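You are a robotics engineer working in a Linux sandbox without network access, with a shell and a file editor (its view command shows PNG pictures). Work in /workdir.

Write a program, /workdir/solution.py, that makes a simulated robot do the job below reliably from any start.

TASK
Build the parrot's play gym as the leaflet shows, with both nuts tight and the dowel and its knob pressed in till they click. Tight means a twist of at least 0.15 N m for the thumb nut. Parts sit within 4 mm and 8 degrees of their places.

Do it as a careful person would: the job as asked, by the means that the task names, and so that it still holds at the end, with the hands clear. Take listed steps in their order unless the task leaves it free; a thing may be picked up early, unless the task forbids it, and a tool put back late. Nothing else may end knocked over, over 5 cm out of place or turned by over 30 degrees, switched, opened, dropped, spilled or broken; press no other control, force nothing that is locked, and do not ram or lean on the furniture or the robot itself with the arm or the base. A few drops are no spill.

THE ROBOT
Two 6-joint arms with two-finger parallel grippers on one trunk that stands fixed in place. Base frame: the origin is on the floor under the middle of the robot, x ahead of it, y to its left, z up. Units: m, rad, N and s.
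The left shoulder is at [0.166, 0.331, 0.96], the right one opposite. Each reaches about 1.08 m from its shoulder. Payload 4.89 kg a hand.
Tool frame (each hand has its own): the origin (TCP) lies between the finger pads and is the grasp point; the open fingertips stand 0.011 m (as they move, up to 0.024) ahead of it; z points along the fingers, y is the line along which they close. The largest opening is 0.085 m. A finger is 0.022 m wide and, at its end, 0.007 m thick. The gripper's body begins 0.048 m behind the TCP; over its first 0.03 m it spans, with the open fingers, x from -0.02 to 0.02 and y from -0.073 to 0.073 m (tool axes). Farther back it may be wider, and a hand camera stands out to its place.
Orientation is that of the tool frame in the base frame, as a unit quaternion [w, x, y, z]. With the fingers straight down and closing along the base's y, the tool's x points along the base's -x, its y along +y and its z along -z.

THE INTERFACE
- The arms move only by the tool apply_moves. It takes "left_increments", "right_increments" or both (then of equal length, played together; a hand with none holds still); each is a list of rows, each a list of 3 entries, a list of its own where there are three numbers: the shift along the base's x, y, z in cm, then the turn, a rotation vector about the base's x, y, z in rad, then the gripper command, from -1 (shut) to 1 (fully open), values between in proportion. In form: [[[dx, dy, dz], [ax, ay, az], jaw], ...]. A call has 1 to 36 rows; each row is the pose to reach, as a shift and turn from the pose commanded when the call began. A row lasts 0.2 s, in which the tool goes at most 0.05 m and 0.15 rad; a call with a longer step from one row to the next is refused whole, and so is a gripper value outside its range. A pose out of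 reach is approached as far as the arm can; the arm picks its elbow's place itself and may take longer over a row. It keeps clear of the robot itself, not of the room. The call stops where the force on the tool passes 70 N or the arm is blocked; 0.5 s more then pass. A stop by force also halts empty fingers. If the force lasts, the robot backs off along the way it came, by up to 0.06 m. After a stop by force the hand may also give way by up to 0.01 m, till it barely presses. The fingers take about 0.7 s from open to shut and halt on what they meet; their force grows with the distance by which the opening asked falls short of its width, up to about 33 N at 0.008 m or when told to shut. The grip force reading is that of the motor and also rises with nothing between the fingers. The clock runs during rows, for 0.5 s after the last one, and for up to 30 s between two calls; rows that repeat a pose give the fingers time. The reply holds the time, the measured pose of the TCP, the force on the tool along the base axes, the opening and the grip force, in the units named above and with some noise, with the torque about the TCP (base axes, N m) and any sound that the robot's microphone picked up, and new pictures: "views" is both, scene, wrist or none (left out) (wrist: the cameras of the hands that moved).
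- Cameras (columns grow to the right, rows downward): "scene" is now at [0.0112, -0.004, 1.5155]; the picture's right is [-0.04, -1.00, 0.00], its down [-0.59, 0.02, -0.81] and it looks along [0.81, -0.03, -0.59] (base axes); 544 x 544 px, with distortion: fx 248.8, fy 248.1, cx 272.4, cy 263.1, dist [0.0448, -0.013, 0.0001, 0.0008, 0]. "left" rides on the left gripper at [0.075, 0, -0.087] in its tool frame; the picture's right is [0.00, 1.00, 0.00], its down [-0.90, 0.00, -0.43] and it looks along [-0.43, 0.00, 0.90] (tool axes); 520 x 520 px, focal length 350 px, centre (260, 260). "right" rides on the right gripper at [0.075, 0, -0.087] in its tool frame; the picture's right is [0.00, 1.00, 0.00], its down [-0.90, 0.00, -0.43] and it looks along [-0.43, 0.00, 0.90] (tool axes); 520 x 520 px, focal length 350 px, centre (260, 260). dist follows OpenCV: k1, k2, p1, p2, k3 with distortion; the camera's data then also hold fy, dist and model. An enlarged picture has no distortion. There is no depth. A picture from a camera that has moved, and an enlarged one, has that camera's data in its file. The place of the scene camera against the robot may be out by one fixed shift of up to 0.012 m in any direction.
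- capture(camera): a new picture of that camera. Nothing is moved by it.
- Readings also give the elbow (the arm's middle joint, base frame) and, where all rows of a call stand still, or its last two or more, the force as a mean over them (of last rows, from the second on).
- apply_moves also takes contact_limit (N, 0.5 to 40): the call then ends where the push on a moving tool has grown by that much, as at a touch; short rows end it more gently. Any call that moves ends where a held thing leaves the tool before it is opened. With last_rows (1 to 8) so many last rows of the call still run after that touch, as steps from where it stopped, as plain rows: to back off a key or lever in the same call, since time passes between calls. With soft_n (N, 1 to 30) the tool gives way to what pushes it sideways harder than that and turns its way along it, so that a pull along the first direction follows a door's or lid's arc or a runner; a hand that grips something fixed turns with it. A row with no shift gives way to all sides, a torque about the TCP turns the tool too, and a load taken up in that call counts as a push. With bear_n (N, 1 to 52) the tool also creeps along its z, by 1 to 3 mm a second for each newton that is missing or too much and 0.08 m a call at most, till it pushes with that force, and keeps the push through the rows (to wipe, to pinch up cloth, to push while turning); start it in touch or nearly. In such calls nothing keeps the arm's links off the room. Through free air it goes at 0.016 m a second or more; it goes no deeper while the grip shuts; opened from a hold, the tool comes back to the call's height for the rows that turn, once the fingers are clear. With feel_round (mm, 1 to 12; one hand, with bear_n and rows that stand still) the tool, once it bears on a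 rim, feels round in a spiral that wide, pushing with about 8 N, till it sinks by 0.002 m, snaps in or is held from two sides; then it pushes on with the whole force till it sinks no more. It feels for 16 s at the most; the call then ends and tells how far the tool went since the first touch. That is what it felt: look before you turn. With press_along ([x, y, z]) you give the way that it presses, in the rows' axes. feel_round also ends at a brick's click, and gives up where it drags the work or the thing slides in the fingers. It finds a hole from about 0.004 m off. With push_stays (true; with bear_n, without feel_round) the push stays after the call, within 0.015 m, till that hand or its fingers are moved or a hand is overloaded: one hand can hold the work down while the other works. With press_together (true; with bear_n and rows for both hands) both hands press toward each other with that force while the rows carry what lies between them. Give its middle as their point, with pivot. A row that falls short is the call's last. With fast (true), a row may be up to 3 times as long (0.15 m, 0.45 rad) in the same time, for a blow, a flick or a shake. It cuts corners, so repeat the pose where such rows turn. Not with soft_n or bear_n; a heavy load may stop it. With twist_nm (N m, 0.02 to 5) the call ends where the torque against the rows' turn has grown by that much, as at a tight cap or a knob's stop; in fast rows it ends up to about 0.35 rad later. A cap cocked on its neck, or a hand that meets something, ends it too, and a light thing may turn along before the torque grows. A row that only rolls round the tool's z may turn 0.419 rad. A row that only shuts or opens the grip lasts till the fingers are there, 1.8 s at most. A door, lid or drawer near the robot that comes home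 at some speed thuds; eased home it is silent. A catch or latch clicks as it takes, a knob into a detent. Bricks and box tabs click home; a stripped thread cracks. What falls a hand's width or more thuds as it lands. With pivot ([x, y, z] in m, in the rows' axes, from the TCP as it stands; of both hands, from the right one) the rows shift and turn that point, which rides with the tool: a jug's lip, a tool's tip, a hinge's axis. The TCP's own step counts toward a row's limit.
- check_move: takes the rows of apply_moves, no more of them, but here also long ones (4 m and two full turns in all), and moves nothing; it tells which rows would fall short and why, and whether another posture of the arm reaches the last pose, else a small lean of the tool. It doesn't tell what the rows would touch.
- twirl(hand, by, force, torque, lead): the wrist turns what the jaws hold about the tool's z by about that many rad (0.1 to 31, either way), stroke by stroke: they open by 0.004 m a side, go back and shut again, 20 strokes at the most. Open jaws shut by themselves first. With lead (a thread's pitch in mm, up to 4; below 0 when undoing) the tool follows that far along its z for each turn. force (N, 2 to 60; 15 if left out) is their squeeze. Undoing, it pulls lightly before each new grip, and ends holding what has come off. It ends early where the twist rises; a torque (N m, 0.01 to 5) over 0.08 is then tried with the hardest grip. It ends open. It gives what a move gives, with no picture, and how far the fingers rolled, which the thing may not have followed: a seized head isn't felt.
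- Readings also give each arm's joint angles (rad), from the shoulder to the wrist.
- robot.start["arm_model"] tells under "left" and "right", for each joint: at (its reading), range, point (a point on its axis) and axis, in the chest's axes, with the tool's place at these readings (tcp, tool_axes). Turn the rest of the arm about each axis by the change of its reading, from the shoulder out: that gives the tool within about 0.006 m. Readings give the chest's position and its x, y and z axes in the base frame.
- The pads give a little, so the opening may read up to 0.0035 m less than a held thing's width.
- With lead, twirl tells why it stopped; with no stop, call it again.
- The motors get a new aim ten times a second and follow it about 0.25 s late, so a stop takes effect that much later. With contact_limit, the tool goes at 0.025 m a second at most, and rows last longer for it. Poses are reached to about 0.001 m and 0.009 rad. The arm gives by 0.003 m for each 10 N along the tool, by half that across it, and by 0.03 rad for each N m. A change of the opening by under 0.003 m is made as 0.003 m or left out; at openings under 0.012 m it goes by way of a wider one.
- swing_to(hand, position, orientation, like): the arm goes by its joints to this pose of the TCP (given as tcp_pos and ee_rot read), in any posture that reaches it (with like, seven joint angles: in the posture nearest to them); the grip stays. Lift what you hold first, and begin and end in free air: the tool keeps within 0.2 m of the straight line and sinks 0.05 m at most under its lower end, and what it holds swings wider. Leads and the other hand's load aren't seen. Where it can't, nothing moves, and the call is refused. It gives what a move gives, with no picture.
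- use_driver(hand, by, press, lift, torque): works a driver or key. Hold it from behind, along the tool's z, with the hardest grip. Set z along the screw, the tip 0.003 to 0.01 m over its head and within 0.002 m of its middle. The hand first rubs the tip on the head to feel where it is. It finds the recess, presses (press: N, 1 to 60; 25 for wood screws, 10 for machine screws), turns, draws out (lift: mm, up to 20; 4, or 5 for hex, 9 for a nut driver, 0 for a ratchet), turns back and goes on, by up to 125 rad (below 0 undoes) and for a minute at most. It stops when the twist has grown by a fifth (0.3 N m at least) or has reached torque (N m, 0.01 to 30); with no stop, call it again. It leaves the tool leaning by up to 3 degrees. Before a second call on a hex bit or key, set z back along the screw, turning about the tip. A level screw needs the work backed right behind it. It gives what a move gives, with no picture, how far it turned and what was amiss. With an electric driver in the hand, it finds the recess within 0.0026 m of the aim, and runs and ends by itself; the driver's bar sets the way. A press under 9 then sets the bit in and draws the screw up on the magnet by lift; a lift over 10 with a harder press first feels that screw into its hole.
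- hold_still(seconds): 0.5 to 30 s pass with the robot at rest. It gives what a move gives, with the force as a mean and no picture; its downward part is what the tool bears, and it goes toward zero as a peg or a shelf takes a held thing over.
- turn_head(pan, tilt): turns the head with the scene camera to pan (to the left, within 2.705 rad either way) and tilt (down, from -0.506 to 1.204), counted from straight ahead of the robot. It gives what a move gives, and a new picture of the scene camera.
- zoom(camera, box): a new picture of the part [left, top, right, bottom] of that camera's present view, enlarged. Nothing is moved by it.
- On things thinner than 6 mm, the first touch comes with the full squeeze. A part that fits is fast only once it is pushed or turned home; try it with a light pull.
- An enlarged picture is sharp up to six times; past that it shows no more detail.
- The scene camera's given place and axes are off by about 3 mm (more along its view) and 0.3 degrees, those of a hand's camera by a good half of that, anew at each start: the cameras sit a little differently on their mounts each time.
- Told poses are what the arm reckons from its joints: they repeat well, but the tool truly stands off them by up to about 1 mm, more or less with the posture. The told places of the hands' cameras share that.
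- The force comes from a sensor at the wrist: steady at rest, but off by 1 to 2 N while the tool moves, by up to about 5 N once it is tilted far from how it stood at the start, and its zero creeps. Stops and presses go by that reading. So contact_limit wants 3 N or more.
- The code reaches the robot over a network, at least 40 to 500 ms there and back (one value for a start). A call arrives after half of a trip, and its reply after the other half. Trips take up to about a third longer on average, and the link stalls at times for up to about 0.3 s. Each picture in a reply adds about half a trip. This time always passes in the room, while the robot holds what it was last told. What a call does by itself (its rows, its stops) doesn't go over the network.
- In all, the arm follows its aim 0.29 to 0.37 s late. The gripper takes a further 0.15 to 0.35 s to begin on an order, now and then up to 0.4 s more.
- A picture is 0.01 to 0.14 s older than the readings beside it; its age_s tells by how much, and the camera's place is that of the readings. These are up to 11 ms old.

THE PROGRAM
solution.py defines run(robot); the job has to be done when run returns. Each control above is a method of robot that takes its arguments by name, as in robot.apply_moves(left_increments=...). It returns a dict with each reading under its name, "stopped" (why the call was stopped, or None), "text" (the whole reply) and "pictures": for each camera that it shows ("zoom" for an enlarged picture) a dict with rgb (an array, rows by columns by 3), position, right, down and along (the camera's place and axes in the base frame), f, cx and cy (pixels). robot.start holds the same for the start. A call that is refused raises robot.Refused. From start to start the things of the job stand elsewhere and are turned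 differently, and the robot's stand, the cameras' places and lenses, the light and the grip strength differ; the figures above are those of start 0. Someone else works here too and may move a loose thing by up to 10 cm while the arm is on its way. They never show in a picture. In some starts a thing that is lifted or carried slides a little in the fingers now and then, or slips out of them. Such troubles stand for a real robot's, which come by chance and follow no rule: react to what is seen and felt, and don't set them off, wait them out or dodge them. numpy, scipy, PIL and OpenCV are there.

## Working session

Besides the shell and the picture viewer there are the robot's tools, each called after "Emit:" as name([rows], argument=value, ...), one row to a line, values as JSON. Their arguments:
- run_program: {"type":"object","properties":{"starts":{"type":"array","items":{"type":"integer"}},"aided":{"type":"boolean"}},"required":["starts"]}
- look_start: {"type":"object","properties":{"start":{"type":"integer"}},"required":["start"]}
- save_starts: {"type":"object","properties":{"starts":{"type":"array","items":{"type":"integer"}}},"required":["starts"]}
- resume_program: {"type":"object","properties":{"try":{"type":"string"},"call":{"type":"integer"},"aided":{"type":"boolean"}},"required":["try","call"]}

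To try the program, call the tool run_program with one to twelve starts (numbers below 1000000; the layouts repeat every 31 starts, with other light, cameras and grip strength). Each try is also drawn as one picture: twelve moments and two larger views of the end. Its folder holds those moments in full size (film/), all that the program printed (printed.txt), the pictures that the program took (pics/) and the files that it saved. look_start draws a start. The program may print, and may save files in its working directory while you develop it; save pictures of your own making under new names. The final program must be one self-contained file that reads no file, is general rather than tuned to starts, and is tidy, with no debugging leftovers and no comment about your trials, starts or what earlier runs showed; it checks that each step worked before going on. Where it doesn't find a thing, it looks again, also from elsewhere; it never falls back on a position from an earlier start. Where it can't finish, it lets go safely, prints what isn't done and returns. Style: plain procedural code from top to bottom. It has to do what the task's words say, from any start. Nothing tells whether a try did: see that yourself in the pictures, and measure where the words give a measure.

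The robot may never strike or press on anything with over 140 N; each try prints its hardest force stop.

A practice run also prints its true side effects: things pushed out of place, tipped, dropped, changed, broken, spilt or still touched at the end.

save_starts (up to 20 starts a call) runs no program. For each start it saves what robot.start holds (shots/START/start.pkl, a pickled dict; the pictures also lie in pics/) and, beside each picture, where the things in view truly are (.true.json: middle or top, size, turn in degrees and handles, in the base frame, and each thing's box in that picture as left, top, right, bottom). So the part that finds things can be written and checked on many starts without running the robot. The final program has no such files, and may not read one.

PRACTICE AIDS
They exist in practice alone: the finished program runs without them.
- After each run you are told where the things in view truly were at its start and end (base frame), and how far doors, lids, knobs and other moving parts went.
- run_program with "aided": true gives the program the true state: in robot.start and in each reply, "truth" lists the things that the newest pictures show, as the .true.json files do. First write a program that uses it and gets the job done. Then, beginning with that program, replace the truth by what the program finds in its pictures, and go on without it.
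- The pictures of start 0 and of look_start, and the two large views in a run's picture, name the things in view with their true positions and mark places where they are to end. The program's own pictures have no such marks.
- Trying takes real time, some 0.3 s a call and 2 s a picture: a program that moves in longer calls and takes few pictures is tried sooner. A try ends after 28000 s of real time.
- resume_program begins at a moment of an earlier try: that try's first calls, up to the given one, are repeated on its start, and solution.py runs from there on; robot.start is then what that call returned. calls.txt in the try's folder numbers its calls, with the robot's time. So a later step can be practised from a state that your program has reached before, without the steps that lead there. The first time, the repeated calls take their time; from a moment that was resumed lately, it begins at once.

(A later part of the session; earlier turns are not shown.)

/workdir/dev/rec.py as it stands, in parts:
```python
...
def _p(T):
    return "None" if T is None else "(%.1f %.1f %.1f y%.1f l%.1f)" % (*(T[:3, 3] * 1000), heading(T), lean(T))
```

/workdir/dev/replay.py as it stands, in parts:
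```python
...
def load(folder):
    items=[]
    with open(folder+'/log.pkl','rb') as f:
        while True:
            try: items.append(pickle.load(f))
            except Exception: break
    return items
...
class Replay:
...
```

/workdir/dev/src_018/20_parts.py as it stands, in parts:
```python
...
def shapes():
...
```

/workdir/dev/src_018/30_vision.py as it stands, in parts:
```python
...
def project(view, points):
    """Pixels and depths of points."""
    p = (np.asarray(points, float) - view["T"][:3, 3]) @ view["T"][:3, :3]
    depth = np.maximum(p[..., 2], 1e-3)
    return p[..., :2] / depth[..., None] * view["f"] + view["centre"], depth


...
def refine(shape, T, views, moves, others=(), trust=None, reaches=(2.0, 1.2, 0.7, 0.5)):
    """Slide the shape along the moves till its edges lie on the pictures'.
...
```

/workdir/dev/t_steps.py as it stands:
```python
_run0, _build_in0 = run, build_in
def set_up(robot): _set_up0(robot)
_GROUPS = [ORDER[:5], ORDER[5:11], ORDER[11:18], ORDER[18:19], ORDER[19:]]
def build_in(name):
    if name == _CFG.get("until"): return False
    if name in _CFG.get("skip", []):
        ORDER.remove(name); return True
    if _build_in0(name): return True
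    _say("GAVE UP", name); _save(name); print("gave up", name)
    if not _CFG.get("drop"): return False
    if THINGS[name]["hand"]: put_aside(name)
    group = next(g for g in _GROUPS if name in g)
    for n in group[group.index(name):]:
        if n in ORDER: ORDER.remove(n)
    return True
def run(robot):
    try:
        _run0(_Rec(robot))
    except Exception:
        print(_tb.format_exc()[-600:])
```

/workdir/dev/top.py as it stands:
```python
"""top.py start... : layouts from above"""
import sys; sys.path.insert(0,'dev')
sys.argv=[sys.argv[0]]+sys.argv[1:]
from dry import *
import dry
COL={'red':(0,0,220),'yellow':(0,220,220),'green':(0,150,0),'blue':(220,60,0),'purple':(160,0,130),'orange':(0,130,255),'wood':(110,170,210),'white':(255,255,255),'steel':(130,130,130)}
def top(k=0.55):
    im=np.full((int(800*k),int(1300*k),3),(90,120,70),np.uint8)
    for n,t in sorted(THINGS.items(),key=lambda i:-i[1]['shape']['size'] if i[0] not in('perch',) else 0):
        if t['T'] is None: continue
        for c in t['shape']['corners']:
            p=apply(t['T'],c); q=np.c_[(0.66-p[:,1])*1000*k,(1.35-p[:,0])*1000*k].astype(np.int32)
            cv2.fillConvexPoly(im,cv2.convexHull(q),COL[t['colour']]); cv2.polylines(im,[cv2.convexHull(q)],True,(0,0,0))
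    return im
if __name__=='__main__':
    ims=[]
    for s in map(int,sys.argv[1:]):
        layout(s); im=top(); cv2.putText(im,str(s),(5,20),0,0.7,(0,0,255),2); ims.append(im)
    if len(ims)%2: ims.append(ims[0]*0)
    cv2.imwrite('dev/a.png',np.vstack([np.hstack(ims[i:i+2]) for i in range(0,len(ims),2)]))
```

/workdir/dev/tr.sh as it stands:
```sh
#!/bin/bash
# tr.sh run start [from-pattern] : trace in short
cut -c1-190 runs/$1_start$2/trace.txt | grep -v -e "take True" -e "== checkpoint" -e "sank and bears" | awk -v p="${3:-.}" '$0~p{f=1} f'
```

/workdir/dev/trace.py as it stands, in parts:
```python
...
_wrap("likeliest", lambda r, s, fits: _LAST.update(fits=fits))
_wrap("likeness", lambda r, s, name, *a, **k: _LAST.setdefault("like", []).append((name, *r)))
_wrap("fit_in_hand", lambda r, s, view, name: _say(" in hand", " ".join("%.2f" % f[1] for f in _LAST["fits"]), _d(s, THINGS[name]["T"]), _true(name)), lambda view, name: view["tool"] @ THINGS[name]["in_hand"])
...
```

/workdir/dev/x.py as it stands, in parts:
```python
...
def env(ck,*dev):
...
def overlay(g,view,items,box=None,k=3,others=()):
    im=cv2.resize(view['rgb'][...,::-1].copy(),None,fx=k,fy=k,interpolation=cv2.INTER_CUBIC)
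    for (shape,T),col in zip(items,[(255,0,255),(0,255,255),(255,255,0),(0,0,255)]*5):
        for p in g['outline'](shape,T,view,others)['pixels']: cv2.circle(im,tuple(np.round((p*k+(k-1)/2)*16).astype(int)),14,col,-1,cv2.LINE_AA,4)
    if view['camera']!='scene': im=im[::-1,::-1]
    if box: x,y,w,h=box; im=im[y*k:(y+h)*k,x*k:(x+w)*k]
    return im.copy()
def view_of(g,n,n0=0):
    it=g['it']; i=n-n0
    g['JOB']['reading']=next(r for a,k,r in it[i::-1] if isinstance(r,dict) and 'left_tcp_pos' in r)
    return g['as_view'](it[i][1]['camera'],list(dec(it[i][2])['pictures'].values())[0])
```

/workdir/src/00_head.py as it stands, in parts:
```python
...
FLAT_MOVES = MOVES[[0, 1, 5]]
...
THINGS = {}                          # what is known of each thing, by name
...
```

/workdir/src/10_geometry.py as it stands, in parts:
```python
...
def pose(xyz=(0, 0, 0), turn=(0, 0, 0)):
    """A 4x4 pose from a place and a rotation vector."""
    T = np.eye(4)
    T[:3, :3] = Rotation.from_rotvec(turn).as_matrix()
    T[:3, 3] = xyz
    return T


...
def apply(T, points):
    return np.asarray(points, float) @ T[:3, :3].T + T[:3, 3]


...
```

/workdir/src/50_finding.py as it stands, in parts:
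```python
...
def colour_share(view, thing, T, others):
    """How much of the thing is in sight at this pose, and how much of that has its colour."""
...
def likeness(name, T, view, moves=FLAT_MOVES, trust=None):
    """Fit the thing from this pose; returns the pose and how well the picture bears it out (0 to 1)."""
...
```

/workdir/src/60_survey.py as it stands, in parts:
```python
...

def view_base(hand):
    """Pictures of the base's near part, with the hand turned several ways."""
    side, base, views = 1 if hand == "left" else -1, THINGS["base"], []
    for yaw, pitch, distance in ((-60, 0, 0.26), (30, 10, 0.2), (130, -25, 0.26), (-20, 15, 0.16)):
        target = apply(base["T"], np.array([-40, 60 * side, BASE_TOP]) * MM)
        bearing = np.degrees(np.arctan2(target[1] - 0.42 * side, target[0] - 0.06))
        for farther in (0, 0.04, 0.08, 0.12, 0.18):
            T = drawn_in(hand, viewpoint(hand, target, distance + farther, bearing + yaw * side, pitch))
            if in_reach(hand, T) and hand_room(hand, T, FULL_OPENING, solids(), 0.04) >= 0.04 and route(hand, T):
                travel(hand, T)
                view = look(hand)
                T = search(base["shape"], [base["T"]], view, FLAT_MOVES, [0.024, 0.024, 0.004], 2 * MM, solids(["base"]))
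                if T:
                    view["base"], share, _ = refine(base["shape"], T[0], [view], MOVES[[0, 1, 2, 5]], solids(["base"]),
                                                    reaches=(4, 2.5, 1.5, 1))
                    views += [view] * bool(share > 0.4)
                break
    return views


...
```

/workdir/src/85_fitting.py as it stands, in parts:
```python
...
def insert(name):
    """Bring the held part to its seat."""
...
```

```bash
cd /workdir; dev/tr.sh 019 4 | head -60; echo; dev/tr.sh 019 9; cat dev/x.py dev/pic.py dev/replay.py
```

```text
[25 66s] cameras True ERR(-0.3 0.3 0.8 t0)
[32 84s]  confirm scene ['(1102 -131 749 y1 l0)'] -> (1077 -134 760 y-9 l40) 0.28 flat ['0.15']
[49 142s]  confirm right ['(690 -26 749 y-1 l0)'] -> (690 -26 749 y-1 l0) 1.01 flat ['1.01']
[49 142s]  locate right nut True (690 -26 749 y-1 l0) None true?
[53 180s]  stock 
[53 180s] plan right post left c2.5 t40 a-10 undr s0.543 -> t40 a9 undr s0.773  grip [-16.   0.  69.] (0s)
[55 185s]  sight right post True d(0.7 -0.3 0.0 | 0.0 0.0 -0.9) ERR(2.5 -0.5 0.3 t0)
[61 199s]  in hand 0.91 0.80 d(0.8 0.2 0.0 | 0.0 -0.0 -0.0) ERR(1.8 0.0 0.0 t0)
[63 202s]  in hand 0.81 0.77 0.72 d(-0.5 -0.0 -0.0 | 0.0 0.0 -0.0) ERR(1.5 0.2 -0.3 t0)
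[65 205s]  in hand 0.84 0.78 d(-0.1 0.0 0.0 | 0.0 0.0 -0.0) ERR(1.6 -0.1 -0.5 t0)
[66 209s]  lower short -0.6 dF [0.7 0.1 1.9] stopped
[69 213s]  base True d(-0.9 0.1 0.0 | 0.0 0.0 -0.2) ERR(-0.0 0.4 0.8 t0)
[69 213s]  inspect right post True 0.87 (rival 0.88) d(0.9 0.3 0.6 | 0.2 -0.3 0.1) ERR(-0.6 0.0 1.3 t0)
[73 219s]  stock 
[73 219s] plan left post left c1.1 t10 a-10 undr s0.745 -> t10 a9 undr s0.739  grip [ -1.  -0. 145.] (0s)
[75 224s]  sight left post True d(-0.9 0.3 0.0 | 0.0 0.0 -0.5) ERR(1.5 -0.0 0.3 t0)
[81 238s]  in hand 0.82 0.74 0.72 d(-0.2 0.1 -0.0 | -0.1 -0.0 0.0) ERR(0.9 0.3 -0.1 t0)
[83 241s]  in hand 0.87 0.79 d(-0.0 -0.1 -0.0 | -0.1 -0.0 0.0) ERR(0.7 0.3 -0.3 t0)
[84 245s]  lower short -1.2 dF [ 1.4 -0.1  1.2] stopped
[87 250s]  inspect left post True 0.96 (rival 0.85) d(0.5 0.4 -0.6 | 0.1 0.0 -0.3) ERR(0.0 0.1 1.3 t0)
[91 254s]  stock 
[91 254s] plan perch left c2.8 t21 a-71 undr s0.513 -> t21 a-63 undr s0.776  grip [-3.  1. 31.] (0s)
[93 260s]  sight perch True d(0.1 0.8 0.0 | 0.0 0.0 -0.1) ERR(0.9 1.2 0.3 t0)
[99 272s]  in hand 0.89 0.83 d(0.5 -0.7 0.1 | -0.1 -0.0 -0.1) ERR(0.3 0.9 0.3 t0)
[99 272s]  base True d(0.6 0.5 0.0 | 0.0 0.0 0.0) ERR(0.7 0.9 0.8 t0)
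[101 275s]  in hand 0.91 0.83 d(0.1 -0.1 0.0 | 0.0 -0.0 -0.0) ERR(0.5 0.7 -0.2 t0)
[103 277s]  in hand 0.90 0.84 d(0.0 -0.1 0.0 | 0.0 -0.0 0.0) ERR(0.5 0.6 -0.3 t0)
[104 282s]  lower short 0.0 dF [0.  0.  0.7] stopped
[107 285s]  inspect perch True 0.95 (rival 0.64) d(0.5 0.2 0.6 | 0.2 0.2 0.2) ERR(-0.2 -0.3 0.3 t0)
[111 290s]  stock 
[111 290s] plan left nut None
[111 290s] plan SHIFT left nut None
[111 290s] MISHAP in fetch there is no grip for the left nut
[114 290s]  stock 
[114 290s] plan left nut None
[114 290s] plan SHIFT left nut None
[114 290s] MISHAP in fetch there is no grip for the left nut
[117 290s]  stock 
[117 290s] plan left nut None
[117 290s] plan SHIFT left nut None
[117 290s] MISHAP in fetch there is no grip for the left nut
[120 290s]  stock 
[120 290s] plan left nut None
[120 290s] plan SHIFT left nut None
[120 290s] MISHAP in fetch there is no grip for the left nut
[123 290s]  stock 
[123 290s] plan left nut None
[123 290s] plan SHIFT left nut None
[123 290s] MISHAP in fetch there is no grip for the left nut
[126 290s]  stock 
[126 290s] plan left nut None
[126 290s] plan SHIFT left nut None
[126 290s] MISHAP in fetch there is no grip for the left nut
[129 290s]  stock 
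[129 290s] plan left nut None
[129 290s] plan SHIFT left nut None
[129 290s] MISHAP in fetch there is no grip for the left nut
[132 290s]  stock 
[132 290s] plan left nut None
[132 290s] plan SHIFT left nut None

[25 66s] cameras False ERR(18.7 -8.0 0.5 t0)
[47 121s] cameras False ERR(18.7 -8.0 0.5 t0)
[69 176s] cameras False ERR(18.7 -8.0 0.5 t0)
import sys; sys.path.insert(0,'dev')
from replay import *
def env(ck,*dev):
    g={'_CFG':{}}
    for f in sorted(glob.glob('/workdir/src/*.py'))+['dev/rec.py','dev/trace.py',*dev]: exec(compile(open(f).read(),f,'exec'),g)
    things,job,n=pickle.load(open(ck,'rb'))
    folder=ck.split('/ck/')[0]; it=load(folder)
    for t in things.values():
        if t['kind'] in g['shapes'](): t['shape']=g['shapes']()[t['kind']]
    g['THINGS'].update(things); g['JOB'].update(job)
    g['JOB']['reading']=next(r for a,k,r in it[n::-1] if isinstance(r,dict) and 'left_tcp_pos' in r)
    g['JOB']['robot']=g['_Rec'](Replay(folder,n+1)); g['JOB']['n0']=job.get('n0',0)+n
    g['it']=it
    return g
def overlay(g,view,items,box=None,k=3,others=()):
    im=cv2.resize(view['rgb'][...,::-1].copy(),None,fx=k,fy=k,interpolation=cv2.INTER_CUBIC)
    for (shape,T),col in zip(items,[(255,0,255),(0,255,255),(255,255,0),(0,0,255)]*5):
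        for p in g['outline'](shape,T,view,others)['pixels']: cv2.circle(im,tuple(np.round((p*k+(k-1)/2)*16).astype(int)),14,col,-1,cv2.LINE_AA,4)
    if view['camera']!='scene': im=im[::-1,::-1]
    if box: x,y,w,h=box; im=im[y*k:(y+h)*k,x*k:(x+w)*k]
    return im.copy()
def view_of(g,n,n0=0):
    it=g['it']; i=n-n0
    g['JOB']['reading']=next(r for a,k,r in it[i::-1] if isinstance(r,dict) and 'left_tcp_pos' in r)
    return g['as_view'](it[i][1]['camera'],list(dec(it[i][2])['pictures'].values())[0])
"""pic.py run cols size call... : montage of the pictures of these calls (numbers as in trace.txt), turned upright"""
import sys; sys.path.insert(0,'dev')
from replay import *
import re
run=glob.glob('runs/%s*'%sys.argv[1])[0] if not sys.argv[1].startswith('runs') else sys.argv[1]
cols,size=int(sys.argv[2]),int(sys.argv[3])
it=load(run); n0=int(re.match(r'\[(\d+)',open(run+'/trace.txt').read()).group(1))
first=next(i for i in (0,) ); n0=n0 if n0>60 or 'load' in open(run+'/trace.txt').read()[:0] else 0
if len(sys.argv)>4 and sys.argv[4].startswith('n0='): n0=int(sys.argv.pop(4)[3:])
ims=[]
for arg in sys.argv[4:]:
    n,*crop=arg.split(':'); a,k,r=it[int(n)-n0]
    c,p=list(dec(r)['pictures'].items())[0]; im=p['rgb'][...,::-1]
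    if k.get('camera') in('left','right'): im=im[::-1,::-1]
    if crop:
        x,y,w=map(int,crop[0].split(',')); im=im[y:y+w,x:x+w]
    im=cv2.resize(im,(size,size),interpolation=cv2.INTER_AREA if size<im.shape[0] else cv2.INTER_CUBIC); cv2.putText(im,n,(3,14),0,0.5,(0,0,255),1); ims.append(im)
while len(ims)%cols: ims.append(ims[0]*0)
cv2.imwrite('dev/a.png',np.vstack([np.hstack(ims[i:i+cols]) for i in range(0,len(ims),cols)]))
import pickle, sys, cv2, numpy as np, glob
class Refused(Exception): pass
class End(BaseException): pass
def load(folder):
    items=[]
    with open(folder+'/log.pkl','rb') as f:
        while True:
            try: items.append(pickle.load(f))
            except Exception: break
    return items
def dec(r):
    if isinstance(r,dict) and r.get('pictures'):
        r=dict(r,pictures={c:dict(p,rgb=cv2.imdecode(np.frombuffer(p['rgb'],np.uint8),1)) for c,p in r['pictures'].items()})
    return r
class Replay:
    offline=True; Refused=Refused
    def __init__(self,folder,first=1):
        self.items=load(folder); self.start=dec(self.items[0][2]); self.i=first
    def __getattr__(self,action):
        def f(**k):
            if self.i>=len(self.items): raise End('log ended')
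            a,kk,r=self.items[self.i]
            if a!=action: raise End(f'diverged at {self.i}: {a} vs {action}')
            self.i+=1
            if isinstance(r,str): raise Refused(r)
            return dec(r)
        return f
def source(*dev):
    g={}
    for f in sorted(glob.glob('/workdir/src/*.py'))+list(dev):
        exec(compile(open(f).read(),f,'exec'),g)
    return g
```

```bash
cd /workdir; ls runs/019_start4/ck runs/019_start9; cat > dev/d1.py <<'E'
import sys; sys.path.insert(0,'dev')
from x import *
g=env('runs/019_start4/ck/111.pkl')
for n,t in g['THINGS'].items(): print(n,g['_p'](t['T']),t['on'])
E
python dev/d1.py; python - <<'E'
import sys; sys.path.insert(0,'/workdir/dev')
from replay import *
it=load('/workdir/runs/019_start9')
for i,(a,k,r) in enumerate(it[:27]): print(i,a,{x:y for x,y in k.items() if 'incr' not in x})
E
```

```text
runs/019_start4/ck:
111.pkl
132.pkl
53.pkl
73.pkl
91.pkl

runs/019_start9:
calls.txt
film
film.png
log.pkl
pics
printed.txt
solution.py
trace.txt
base (861.0 86.7 740.3 y8.6 l0.0) None
right post (947.8 -36.8 765.3 y8.6 l0.1) base
left post (908.1 230.3 765.3 y8.6 l0.0) base
perch (927.8 96.7 915.3 y8.4 l0.0) base
left nut (690.0 -26.0 740.3 y-1.3 l0.0) None
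right nut (721.9 -188.3 740.3 y-0.2 l0.0) None
left ladder side (887.5 402.6 761.3 y-9.9 l0.0) rack
right ladder side (878.2 349.4 761.3 y-9.9 l0.0) rack
red rung (646.0 376.4 749.8 y173.4 l0.0) None
yellow rung (746.5 383.2 749.8 y8.4 l0.0) None
green rung (719.9 491.6 749.8 y96.0 l0.0) None
blue rung (745.2 581.7 749.8 y75.3 l0.0) None
dowel (871.1 308.0 761.3 y-9.9 l0.0) rack
blue block (846.4 -128.8 740.3 y-0.1 l0.0) None
orange wheel (648.0 -305.3 740.3 y-3.9 l0.0) None
purple hexagon (763.8 -402.5 740.3 y14.3 l0.0) None
yellow wheel (662.4 -122.7 740.3 y1.5 l0.0) None
red block (1088.9 -324.4 740.3 y49.4 l0.0) None
green knob (705.4 -376.4 740.3 y2.6 l0.0) None
back cup (923.1 -234.5 740.3 y-2.2 l0.0) None
front cup (670.0 -14.0 740.3 y-0.2 l0.0) None
rack (885.4 390.8 740.3 y-9.9 l0.0) None
leaflet (1041.8 164.7 740.3 y2.2 l0.0) None
0 start {}
1 apply_moves {}
2 apply_moves {}
3 turn_head {'pan': 0.0, 'tilt': 0.72}
4 zoom {'camera': 'scene', 'box': [73, 71, 469, 467]}
5 zoom {'camera': 'scene', 'box': [208, 210, 306, 308]}
6 zoom {'camera': 'scene', 'box': [136, 200, 234, 298]}
7 apply_moves {}
8 capture {'camera': 'right'}
9 apply_moves {}
10 capture {'camera': 'right'}
11 apply_moves {}
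12 capture {'camera': 'right'}
13 apply_moves {}
14 capture {'camera': 'right'}
15 apply_moves {}
16 apply_moves {}
17 capture {'camera': 'left'}
18 apply_moves {}
19 capture {'camera': 'left'}
20 apply_moves {}
21 capture {'camera': 'left'}
22 apply_moves {}
23 capture {'camera': 'left'}
24 apply_moves {}
25 zoom {'camera': 'scene', 'box': [208, 207, 306, 305]}
26 zoom {'camera': 'scene', 'box': [73, 71, 469, 467]}
```

```bash
cd /workdir; python dev/pic.py runs/019_start4 3 520 26 27 28 32 49 30 && cp dev/a.png dev/b.png; python dev/pic.py runs/019_start9 2 600 5 25; python - <<'E'
import sys; sys.path.insert(0,'/workdir/dev')
from replay import *
it=load('/workdir/runs/019_start4')
for i,(a,k,r) in enumerate(it[:54]):
    if i>24: print(i,a,{x:y for x,y in k.items() if 'incr' not in x})
E
```

```text
25 zoom {'camera': 'scene', 'box': [204, 217, 302, 315]}
26 zoom {'camera': 'scene', 'box': [28, 28, 516, 516]}
27 zoom {'camera': 'scene', 'box': [110, 190, 234, 314]}
28 zoom {'camera': 'scene', 'box': [279, 200, 424, 345]}
29 zoom {'camera': 'scene', 'box': [174, 203, 314, 343]}
30 zoom {'camera': 'scene', 'box': [63, 191, 226, 354]}
31 apply_moves {}
32 zoom {'camera': 'right', 'box': [133, 92, 380, 339]}
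33 apply_moves {}
34 apply_moves {}
35 zoom {'camera': 'left', 'box': [103, 66, 410, 373]}
36 apply_moves {}
37 zoom {'camera': 'left', 'box': [44, 9, 471, 436]}
38 apply_moves {}
39 apply_moves {}
40 zoom {'camera': 'left', 'box': [62, 19, 456, 413]}
41 apply_moves {}
42 zoom {'camera': 'left', 'box': [50, 2, 483, 435]}
43 apply_moves {}
44 apply_moves {}
45 zoom {'camera': 'right', 'box': [47, 5, 470, 428]}
46 apply_moves {}
47 zoom {'camera': 'right', 'box': [55, 9, 472, 426]}
48 apply_moves {}
49 zoom {'camera': 'right', 'box': [135, 96, 380, 341]}
50 apply_moves {}
51 zoom {'camera': 'scene', 'box': [279, 200, 424, 345]}
52 zoom {'camera': 'scene', 'box': [174, 203, 314, 343]}
53 zoom {'camera': 'scene', 'box': [63, 191, 226, 354]}
```

View /workdir/dev/b.png

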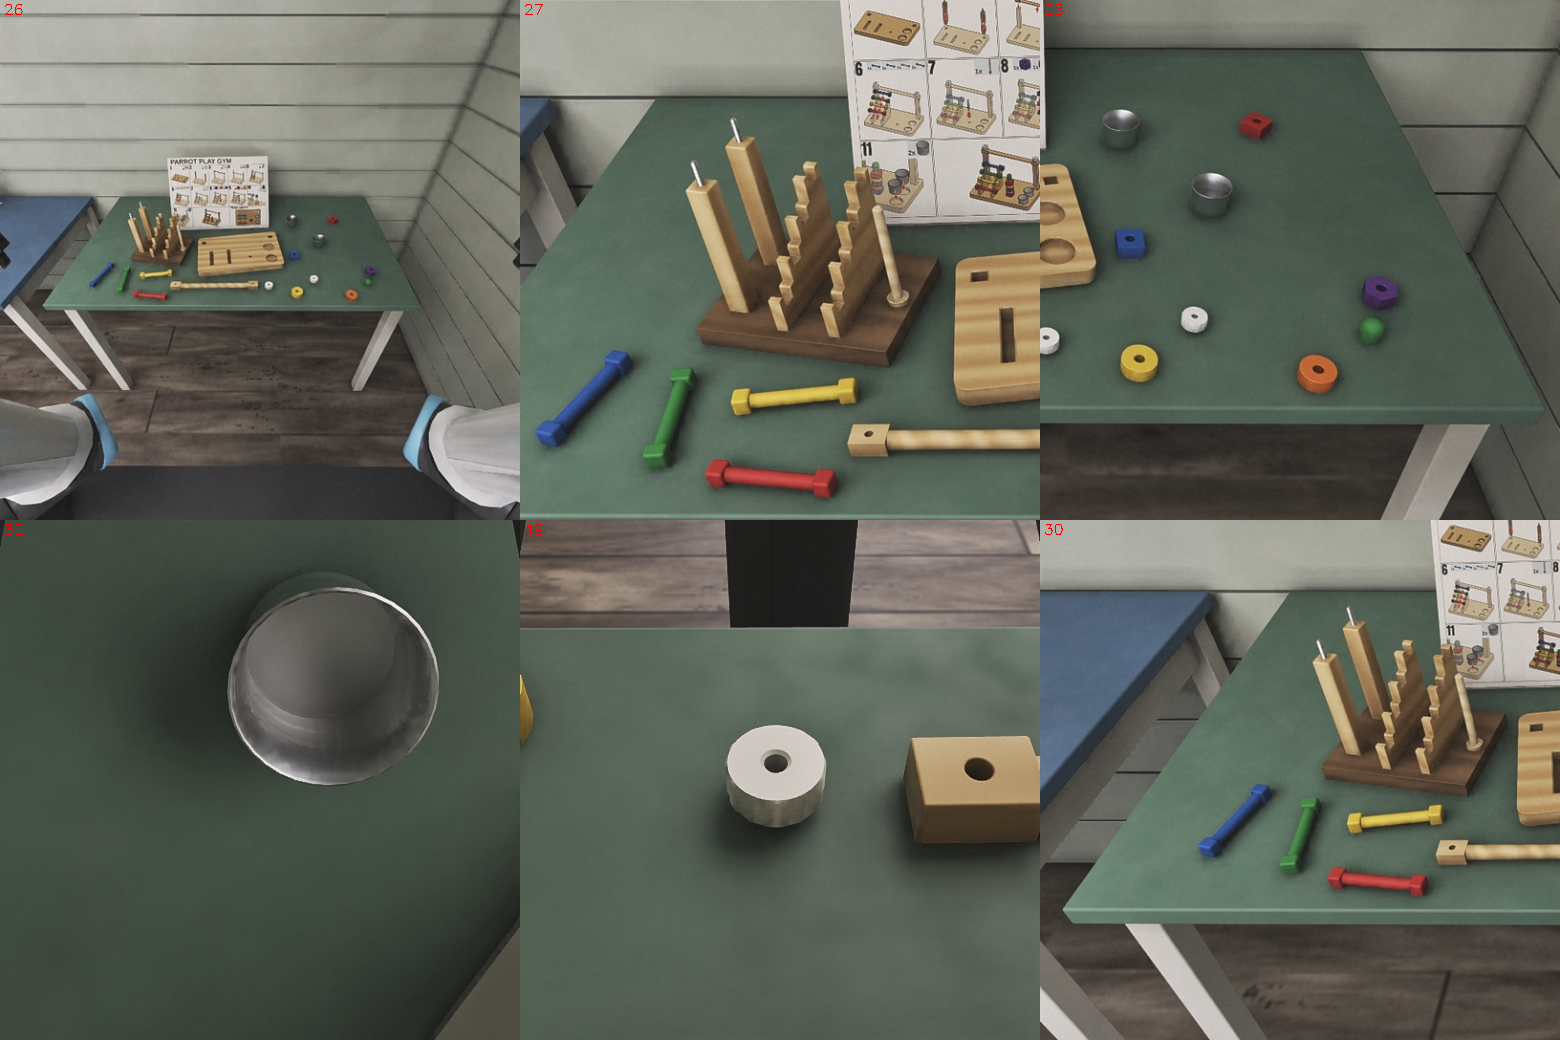

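View /workdir/dev/a.png

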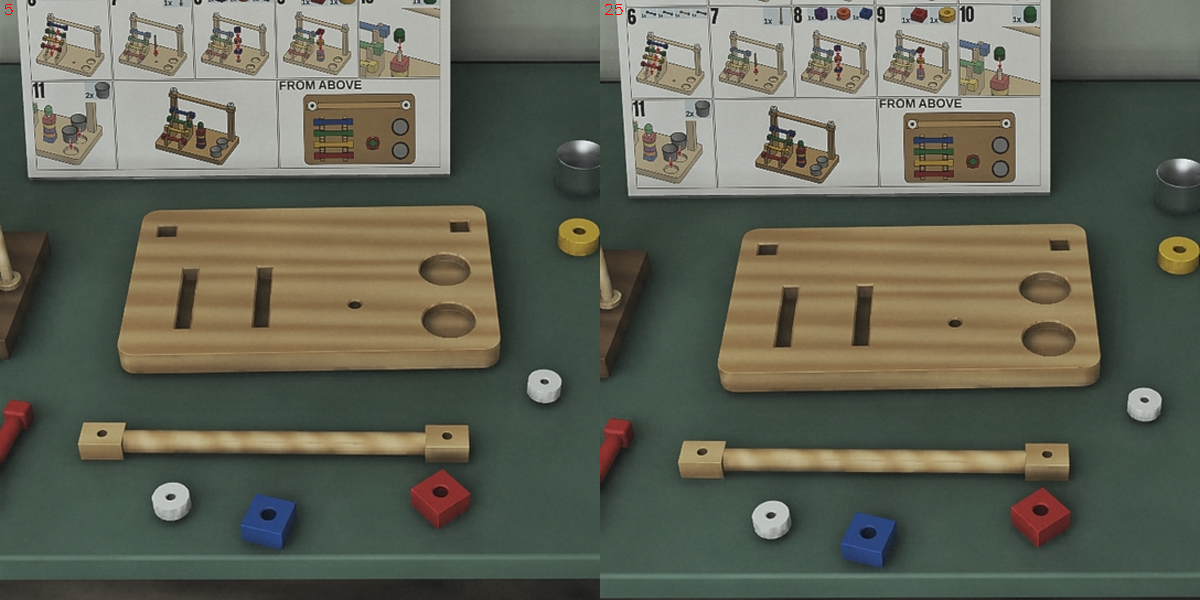

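```bash
cd /workdir; cat dev/t_surv2.py; cat > dev/d1.py <<'E'
import sys; sys.path.insert(0,'dev')
from replay import *
g={'_CFG':{}}
for f in sorted(glob.glob('/workdir/src/*.py'))+['dev/rec.py','dev/trace.py']: exec(compile(open(f).read(),f,'exec'),g)
g['_wrap']('view_base',lambda r,s,h: print('views',h,len(r),[g['_p'](v['base']) for v in r]))
g['_wrap']('likeness',lambda r,s,name,T,view,*a: name in sys.argv[2:] and print('like',name,view['camera'],g['_p'](T),g['_p'](r[0]),round(r[1],2)))
g['_wrap']('refine',lambda r,s,shape,T,views,*a,**k: views[0]['camera']!='scene' and print('refine',g['_p'](T),g['_p'](r[0]),r[1:]))
try:
    g['set_up'](g['_Rec'](Replay(sys.argv[1]))); g['survey']()
except BaseException as e: print(repr(e))
E
python dev/d1.py runs/019_start9 base | head -40;  python dev/d1.py runs/019_start4 "front cup" "back cup"  | grep like | head -60
```

```text
import sys; sys.path.insert(0,'dev')
from replay import *
g={'_CFG':{}}
for f in sorted(glob.glob('/workdir/src/*.py'))+['dev/rec.py','dev/trace.py','dev/t_steps.py']: exec(compile(open(f).read(),f,'exec'),g)
try: g['run'](Replay(sys.argv[1]))
except End as e: print(e)
like base scene (922.1 73.8 740.0 y1.2 l0.0) (922.1 73.8 740.0 y1.2 l0.0) 0.91
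like base scene (922.2 73.8 740.0 y1.2 l0.0) (922.1 73.8 740.0 y1.2 l0.0) 0.91
like base scene (922.1 73.9 740.0 y1.2 l0.0) (922.1 73.8 740.0 y1.2 l0.0) 0.91
like base scene (992.3 484.8 740.0 y114.6 l0.0) (998.0 487.6 740.0 y114.6 l0.0) 0.46
like base scene (971.5 468.1 740.0 y110.4 l0.0) (969.6 467.5 740.0 y111.1 l0.0) 0.47
like base scene (993.0 471.2 740.0 y107.0 l0.0) (994.3 472.4 740.0 y107.7 l0.0) 0.4
like base scene (701.6 146.7 740.0 y0.0 l0.0) (701.4 147.0 740.0 y0.2 l0.0) 0.09
like base scene (697.9 44.5 740.0 y-177.8 l0.0) (697.0 46.8 740.0 y-177.8 l0.0) 0.11
like base scene (700.1 83.6 740.0 y1.3 l0.0) (699.3 83.5 740.0 y1.3 l0.0) 0.12
like base scene (922.6 74.8 740.0 y1.5 l0.0) (922.7 75.0 740.0 y1.4 l0.0) 0.6
like base scene (922.6 74.8 740.0 y1.5 l0.0) (922.7 75.0 740.0 y1.4 l0.0) 0.6
like base scene (922.5 74.8 740.0 y1.5 l0.0) (922.7 75.0 740.0 y1.4 l0.0) 0.61
refine (902.7 81.0 740.0 y1.4 l0.0) (903.3 81.8 739.2 y1.3 l0.0) (np.float64(0.8072837632776935), 659)
refine (900.7 85.0 740.0 y0.8 l0.0) (902.3 83.6 738.8 y1.2 l0.0) (np.float64(0.9526881720430107), 465)
refine (904.7 85.0 740.0 y0.8 l0.0) (903.9 85.6 739.7 y1.2 l0.0) (np.float64(0.9301848049281314), 487)
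refine (900.7 83.0 740.0 y1.4 l0.0) (902.9 82.5 738.7 y1.2 l0.0) (np.float64(0.9753363228699552), 446)
views right 4 ['(903.3 81.8 739.2 y1.3 l0.0)', '(902.3 83.6 738.8 y1.2 l0.0)', '(903.9 85.6 739.7 y1.2 l0.0)', '(902.9 82.5 738.7 y1.2 l0.0)']
refine (900.7 83.0 740.0 y0.8 l0.0) (901.9 83.6 740.0 y0.8 l0.0) (np.float64(0.9699570815450643), 699)
refine (902.7 83.0 740.0 y1.4 l0.0) (903.8 81.9 739.8 y1.0 l0.0) (np.float64(0.9587155963302753), 436)
refine (904.7 85.0 740.0 y0.8 l0.0) (905.3 84.2 740.1 y1.0 l0.0) (np.float64(0.9206049149338374), 529)
refine (898.7 83.0 740.0 y0.8 l0.0) (902.0 82.8 740.3 y0.9 l0.0) (np.float64(0.9779411764705882), 408)
views left 4 ['(901.9 83.6 740.0 y0.8 l0.0)', '(903.8 81.9 739.8 y1.0 l0.0)', '(905.3 84.2 740.1 y1.0 l0.0)', '(902.0 82.8 740.3 y0.9 l0.0)']
like base scene (922.7 75.0 740.0 y1.4 l0.0) (922.7 75.1 740.0 y1.4 l0.0) 0.59
[25 66s] cameras False ERR(18.7 -8.0 0.5 t0)
like base scene (922.0 73.8 740.0 y1.2 l0.0) (922.0 73.8 740.0 y1.2 l0.0) 0.91
like base scene (922.1 73.8 740.0 y1.2 l0.0) (922.0 73.8 740.0 y1.2 l0.0) 0.91
like base scene (922.0 73.8 740.0 y1.2 l0.0) (922.0 73.8 740.0 y1.2 l0.0) 0.91
like base scene (976.9 466.6 740.0 y108.2 l0.0) (985.1 468.5 740.0 y108.0 l0.0) 0.41
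like base scene (990.0 475.9 740.0 y111.6 l0.0) (987.9 475.1 740.0 y111.7 l0.0) 0.47
like base scene (990.1 470.1 740.0 y107.5 l0.0) (991.3 469.9 740.0 y108.0 l0.0) 0.42
like base scene (700.5 146.3 740.0 y-0.3 l0.0) (701.1 146.9 740.0 y0.2 l0.0) 0.09
like base scene (697.5 44.4 740.0 y-178.0 l0.0) (696.5 47.4 740.0 y-178.5 l0.0) 0.12
like base scene (701.1 147.2 740.0 y-179.9 l0.0) (701.2 146.6 740.0 y-179.9 l0.0) 0.11
like base scene (922.6 74.8 740.0 y1.5 l0.0) (922.7 75.0 740.0 y1.4 l0.0) 0.6
like base scene (922.6 74.8 740.0 y1.5 l0.0) (922.7 75.0 740.0 y1.4 l0.0) 0.6
like base scene (922.5 74.7 740.0 y1.5 l0.0) (922.7 75.0 740.0 y1.4 l0.0) 0.6
refine (902.7 81.0 740.0 y1.4 l0.0) (903.6 81.9 739.1 y1.3 l0.0) (np.float64(0.8100303951367781), 658)
refine (900.7 83.0 740.0 y0.8 l0.0) (902.5 83.2 738.8 y1.2 l0.0) (np.float64(0.9508547008547008), 468)
refine (904.7 85.0 740.0 y0.8 l0.0) (903.9 85.6 739.7 y1.2 l0.0) (np.float64(0.9489795918367347), 490)
refine (900.7 83.0 740.0 y1.4 l0.0) (902.8 82.4 738.6 y1.2 l0.0) (np.float64(0.9666666666666667), 450)
like back cup scene (1082.3 -333.5 740.3 y-0.3 l0.0) (1083.0 -334.9 740.3 y-1.2 l0.0) 0.05
like back cup scene (923.8 -234.8 740.3 y-0.2 l0.0) (923.1 -234.5 740.3 y-2.2 l0.0) 0.8
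like back cup scene (1070.9 -134.7 740.3 y-2.2 l0.0) (1067.6 -133.9 740.3 y-5.4 l0.0) 0.46
like back cup scene (701.5 -171.4 740.3 y0.7 l0.0) (701.5 -171.4 740.3 y0.1 l0.0) 0.23
like back cup scene (669.5 -14.0 740.3 y0.4 l0.0) (670.0 -14.0 740.3 y-0.2 l0.0) 0.48
like back cup scene (1245.2 379.0 740.3 y0.0 l0.0) (1245.2 379.0 740.3 y0.0 l0.0) 0.0
like back cup scene (1071.4 -135.1 740.3 y6.1 l0.0) (1071.0 -135.1 740.3 y3.2 l0.0) 0.46
like back cup scene (676.5 -13.3 740.3 y-0.9 l0.0) (676.8 -13.1 740.3 y-0.8 l0.0) 0.23
like back cup scene (1123.5 744.9 740.3 y-2.2 l0.0) (1124.0 743.5 740.3 y-1.0 l0.0) 0.32
like back cup scene (1125.3 584.3 740.3 y-0.1 l0.0) (1118.1 579.0 740.3 y-0.6 l0.0) 0.0
like back cup scene (1223.3 568.5 740.3 y-0.4 l0.0) (1223.6 568.4 740.3 y-0.7 l0.0) 0.01
like front cup scene (1082.3 -333.5 740.3 y-0.3 l0.0) (1083.0 -334.9 740.3 y-1.2 l0.0) 0.05
like front cup scene (1070.9 -134.7 740.3 y-2.2 l0.0) (1067.6 -133.9 740.3 y-5.4 l0.0) 0.46
like front cup scene (701.5 -171.4 740.3 y0.7 l0.0) (701.5 -171.4 740.3 y0.1 l0.0) 0.23
like front cup scene (669.5 -14.0 740.3 y0.4 l0.0) (670.0 -14.0 740.3 y-0.2 l0.0) 0.48
like front cup scene (1245.2 379.0 740.3 y0.0 l0.0) (1245.2 379.0 740.3 y0.0 l0.0) 0.0
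like front cup scene (1071.4 -135.1 740.3 y6.1 l0.0) (1071.0 -135.1 740.3 y3.2 l0.0) 0.46
like front cup scene (676.5 -13.3 740.3 y-0.9 l0.0) (676.8 -13.1 740.3 y-0.8 l0.0) 0.23
like front cup scene (1123.5 744.9 740.3 y-2.2 l0.0) (1124.0 743.5 740.3 y-1.0 l0.0) 0.32
like front cup scene (1125.3 584.3 740.3 y-0.1 l0.0) (1118.1 579.0 740.3 y-0.6 l0.0) 0.0
like front cup scene (1223.3 568.5 740.3 y-0.4 l0.0) (1223.6 568.4 740.3 y-0.7 l0.0) 0.01
```

```bash
cd /workdir; cat > dev/d1.py <<'E'
import sys; sys.path.insert(0,'dev')
from x import *
g=env('runs/019_start4/ck/53.pkl'); globals().update(g)
THINGS['front cup']['T']=None
ims=[]
for n,T in [(28,pose((1.063,-0.133,0.7403))),(28,pose((1.0676,-0.1339,0.7403))),(28,THINGS['back cup']['T']),(32,pose((1.063,-0.133,0.7403)))]:
    v=view_of(g,n); name='front cup' if T[0,3]>1 else 'back cup'
    U,sc=likeness(name,T,v); print(_p(U),sc, refine(shapes()['cup'],T,[v],FLAT_MOVES)[1:],colour_share(v,THINGS[name],U,[]))
    p=project(v,apply(U,[0,0,0.018]))[0]
    if n==28: im=overlay(g,v,[(shapes()['cup'],U)],(int(p[0])-40,int(p[1])-40,80,80),6)
    else: im=cv2.resize(overlay(g,v,[(shapes()['cup'],U)],None,2),(480,480))
    ims.append(im)
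cv2.imwrite('dev/a.png',np.hstack(ims))
E
python dev/d1.py
```

```text
(1062.7 -133.4 740.3 y1.3 l0.0) 0.8235294117647058 (np.float64(0.8235294117647058), 102) (np.float64(1.0), np.float64(0.3493150684931507))
(1062.7 -133.1 740.3 y4.5 l0.0) 0.8333333333333334 (np.float64(0.8333333333333334), 102) (np.float64(1.0), np.float64(0.3458904109589041))
(923.1 -234.5 740.3 y-2.7 l0.0) 0.8 (np.float64(0.8), 100) (np.float64(1.0), np.float64(0.4143835616438356))
(1062.8 -132.4 740.3 y0.1 l0.0) 0.9818181818181818 (np.float64(0.9818181818181818), 55) (np.float64(1.0), np.float64(0.9691780821917808))
```

```bash
cd /workdir; cat dev/ed.py; cat dev/showfail.py; cat dev/drop.py
```

```text
def sub(f,a,b):
    f=f if '/' in f else __import__('glob').glob('/workdir/src/%s*'%f)[0]
    s=open(f).read(); assert s.count(a)==1,(f,s.count(a),a); open(f,'w').write(s.replace(a,b))
def redef(f,name,text):
    """replace the top-level function"""
    import re
    f=f if '/' in f else __import__('glob').glob('/workdir/src/%s*'%f)[0]
    s=open(f).read(); m=re.search(r'^def %s\(.*?(?=^(?:def |@|# ---|[A-Z_]+ =)|\Z)'%name,s,re.S|re.M); assert m,name
    open(f,'w').write(s[:m.start()]+(text.strip('\n')+'\n\n\n' if text.strip() else '')+s[m.end():])
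from top import *
import top as tp
def restore(f):
    s,name,T=pickle.load(open(f,'rb')); layout(s)
    for n in ORDER[:ORDER.index(name)]: THINGS[n].update(T=seat_pose(n),on='base',done=True)
    THINGS[name].update(T=T,on=None,fell=True); return name
if __name__=='__main__':
    ims=[]
    for f in sys.argv[1:]:
        name=restore(f); th=THINGS[name]; im=tp.top(0.8); k=0.8
        for c in th['shape']['corners']:
            p=apply(th['T'],c); q=np.c_[(0.66-p[:,1])*1000*k,(1.35-p[:,0])*1000*k].astype(np.int32); cv2.polylines(im,[cv2.convexHull(q)],True,(255,0,255),2)
        im=im[170:600,80:680].copy(); cv2.putText(im,f[9:-4]+' '+name,(5,20),0,0.7,(0,0,255),2); ims.append(im)
    while len(ims)%3: ims.append(ims[0]*0)
    cv2.imwrite('dev/a.png',np.vstack([np.hstack(ims[i:i+3]) for i in range(0,len(ims),3)]))
"""drop.py seed count [kinds] : does the planner get fallen parts to their seats?"""
from dry import *
def fallen(name,rng,way=None):
    th=THINGS[name]; ways=resting(th)[th['kind'] in('post','side','dowel'):]
    a,b=th['T'][:3,3],seat_pose(name)[:3,3]
    for _ in range(300):
        k=rng.integers(len(ways)) if way is None else way%len(ways)
        p=a+(b-a)*rng.uniform()+rng.normal(0,0.03,3); p[2]=0.74
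        yaw=rng.uniform(0,360) if th['kind']!='perch' else rng.normal(0,20)
        T=pose(p)@spin(Z,yaw)@ways[k][0]; skin=th['shape']['skin']
        best=None
        for ax in ([Z] if th['shape']['size']<0.05 else [np.cross(Z,unit((T[:3,:3]@(th['shape']['high']-th['shape']['low']>0.105))*[1,1,0]))]):
            for tilt in ([0] if ax is Z else np.arange(-24,25,1.0)):
                U=turned(T,ax*np.radians(tilt),p); c=apply(U,skin); U=shifted(U,Z*(level_under(c)-c[:,2]).max())
                h=apply(U,th['shape']['middle'])[2]
                if best is None or h<best[0]-1e-5: best=h,U,tilt
        T=best[1]
        if th['shape']['size']<0.05 and np.ptp(level_under(apply(T,skin)))>0: continue
        if room(th['shape'],T,solids([name,'base','rack']),0.002)>=0.002 and on_table(p,0.04): return T,k,best[2]
if __name__=='__main__':
  rng=np.random.default_rng(int(sys.argv[1])); kinds=sys.argv[3:] or ['post','perch','nut','side','rung','dowel','block','hexagon','wheel','knob','cup']
  for i in range(int(sys.argv[2])):
    kind_=kinds[i%len(kinds)]; s=int(rng.integers(20)); layout(s)
    name=rng.choice([n for n in ORDER if THINGS[n]['kind']==kind_])
    for n in ORDER[:ORDER.index(name)]: THINGS[n].update(T=seat_pose(n),on='base',done=True)
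    T,k,tilt=fallen(name,rng); th=THINGS[name]; th.update(T=T,on=None); out=[]; t0=time.time()
    for _ in range(4):
        p=plan_move(name,solids([name])) or plan_shift(name,source_site(name,solids([name])))
        if p is None: out.append('FAIL'); pickle.dump((s,name,th['T']),open('dev/fail_%s_%s.pkl'%(sys.argv[1],i),'wb')); break
        out.append('%s c%.1f %s>%s%s'%(p['hand'][0],p['cost'],desc(p['hand'],p['take'])[:3],desc(p['hand'],p['leave'])[:3],'' if p['final'] else ' l%.0f'%lean(p['target']['T'])))
        th['T']=p['target']['T']
        if p['final']: break
    else: out.append('LOOP')
    print(i,s,name,(apply(T,th['shape']['middle'])*1000).round(),'l%.0f'%lean(T),'tilt',tilt,'|',' ; '.join(out),'%.0fs'%(time.time()-t0),flush=True)
```

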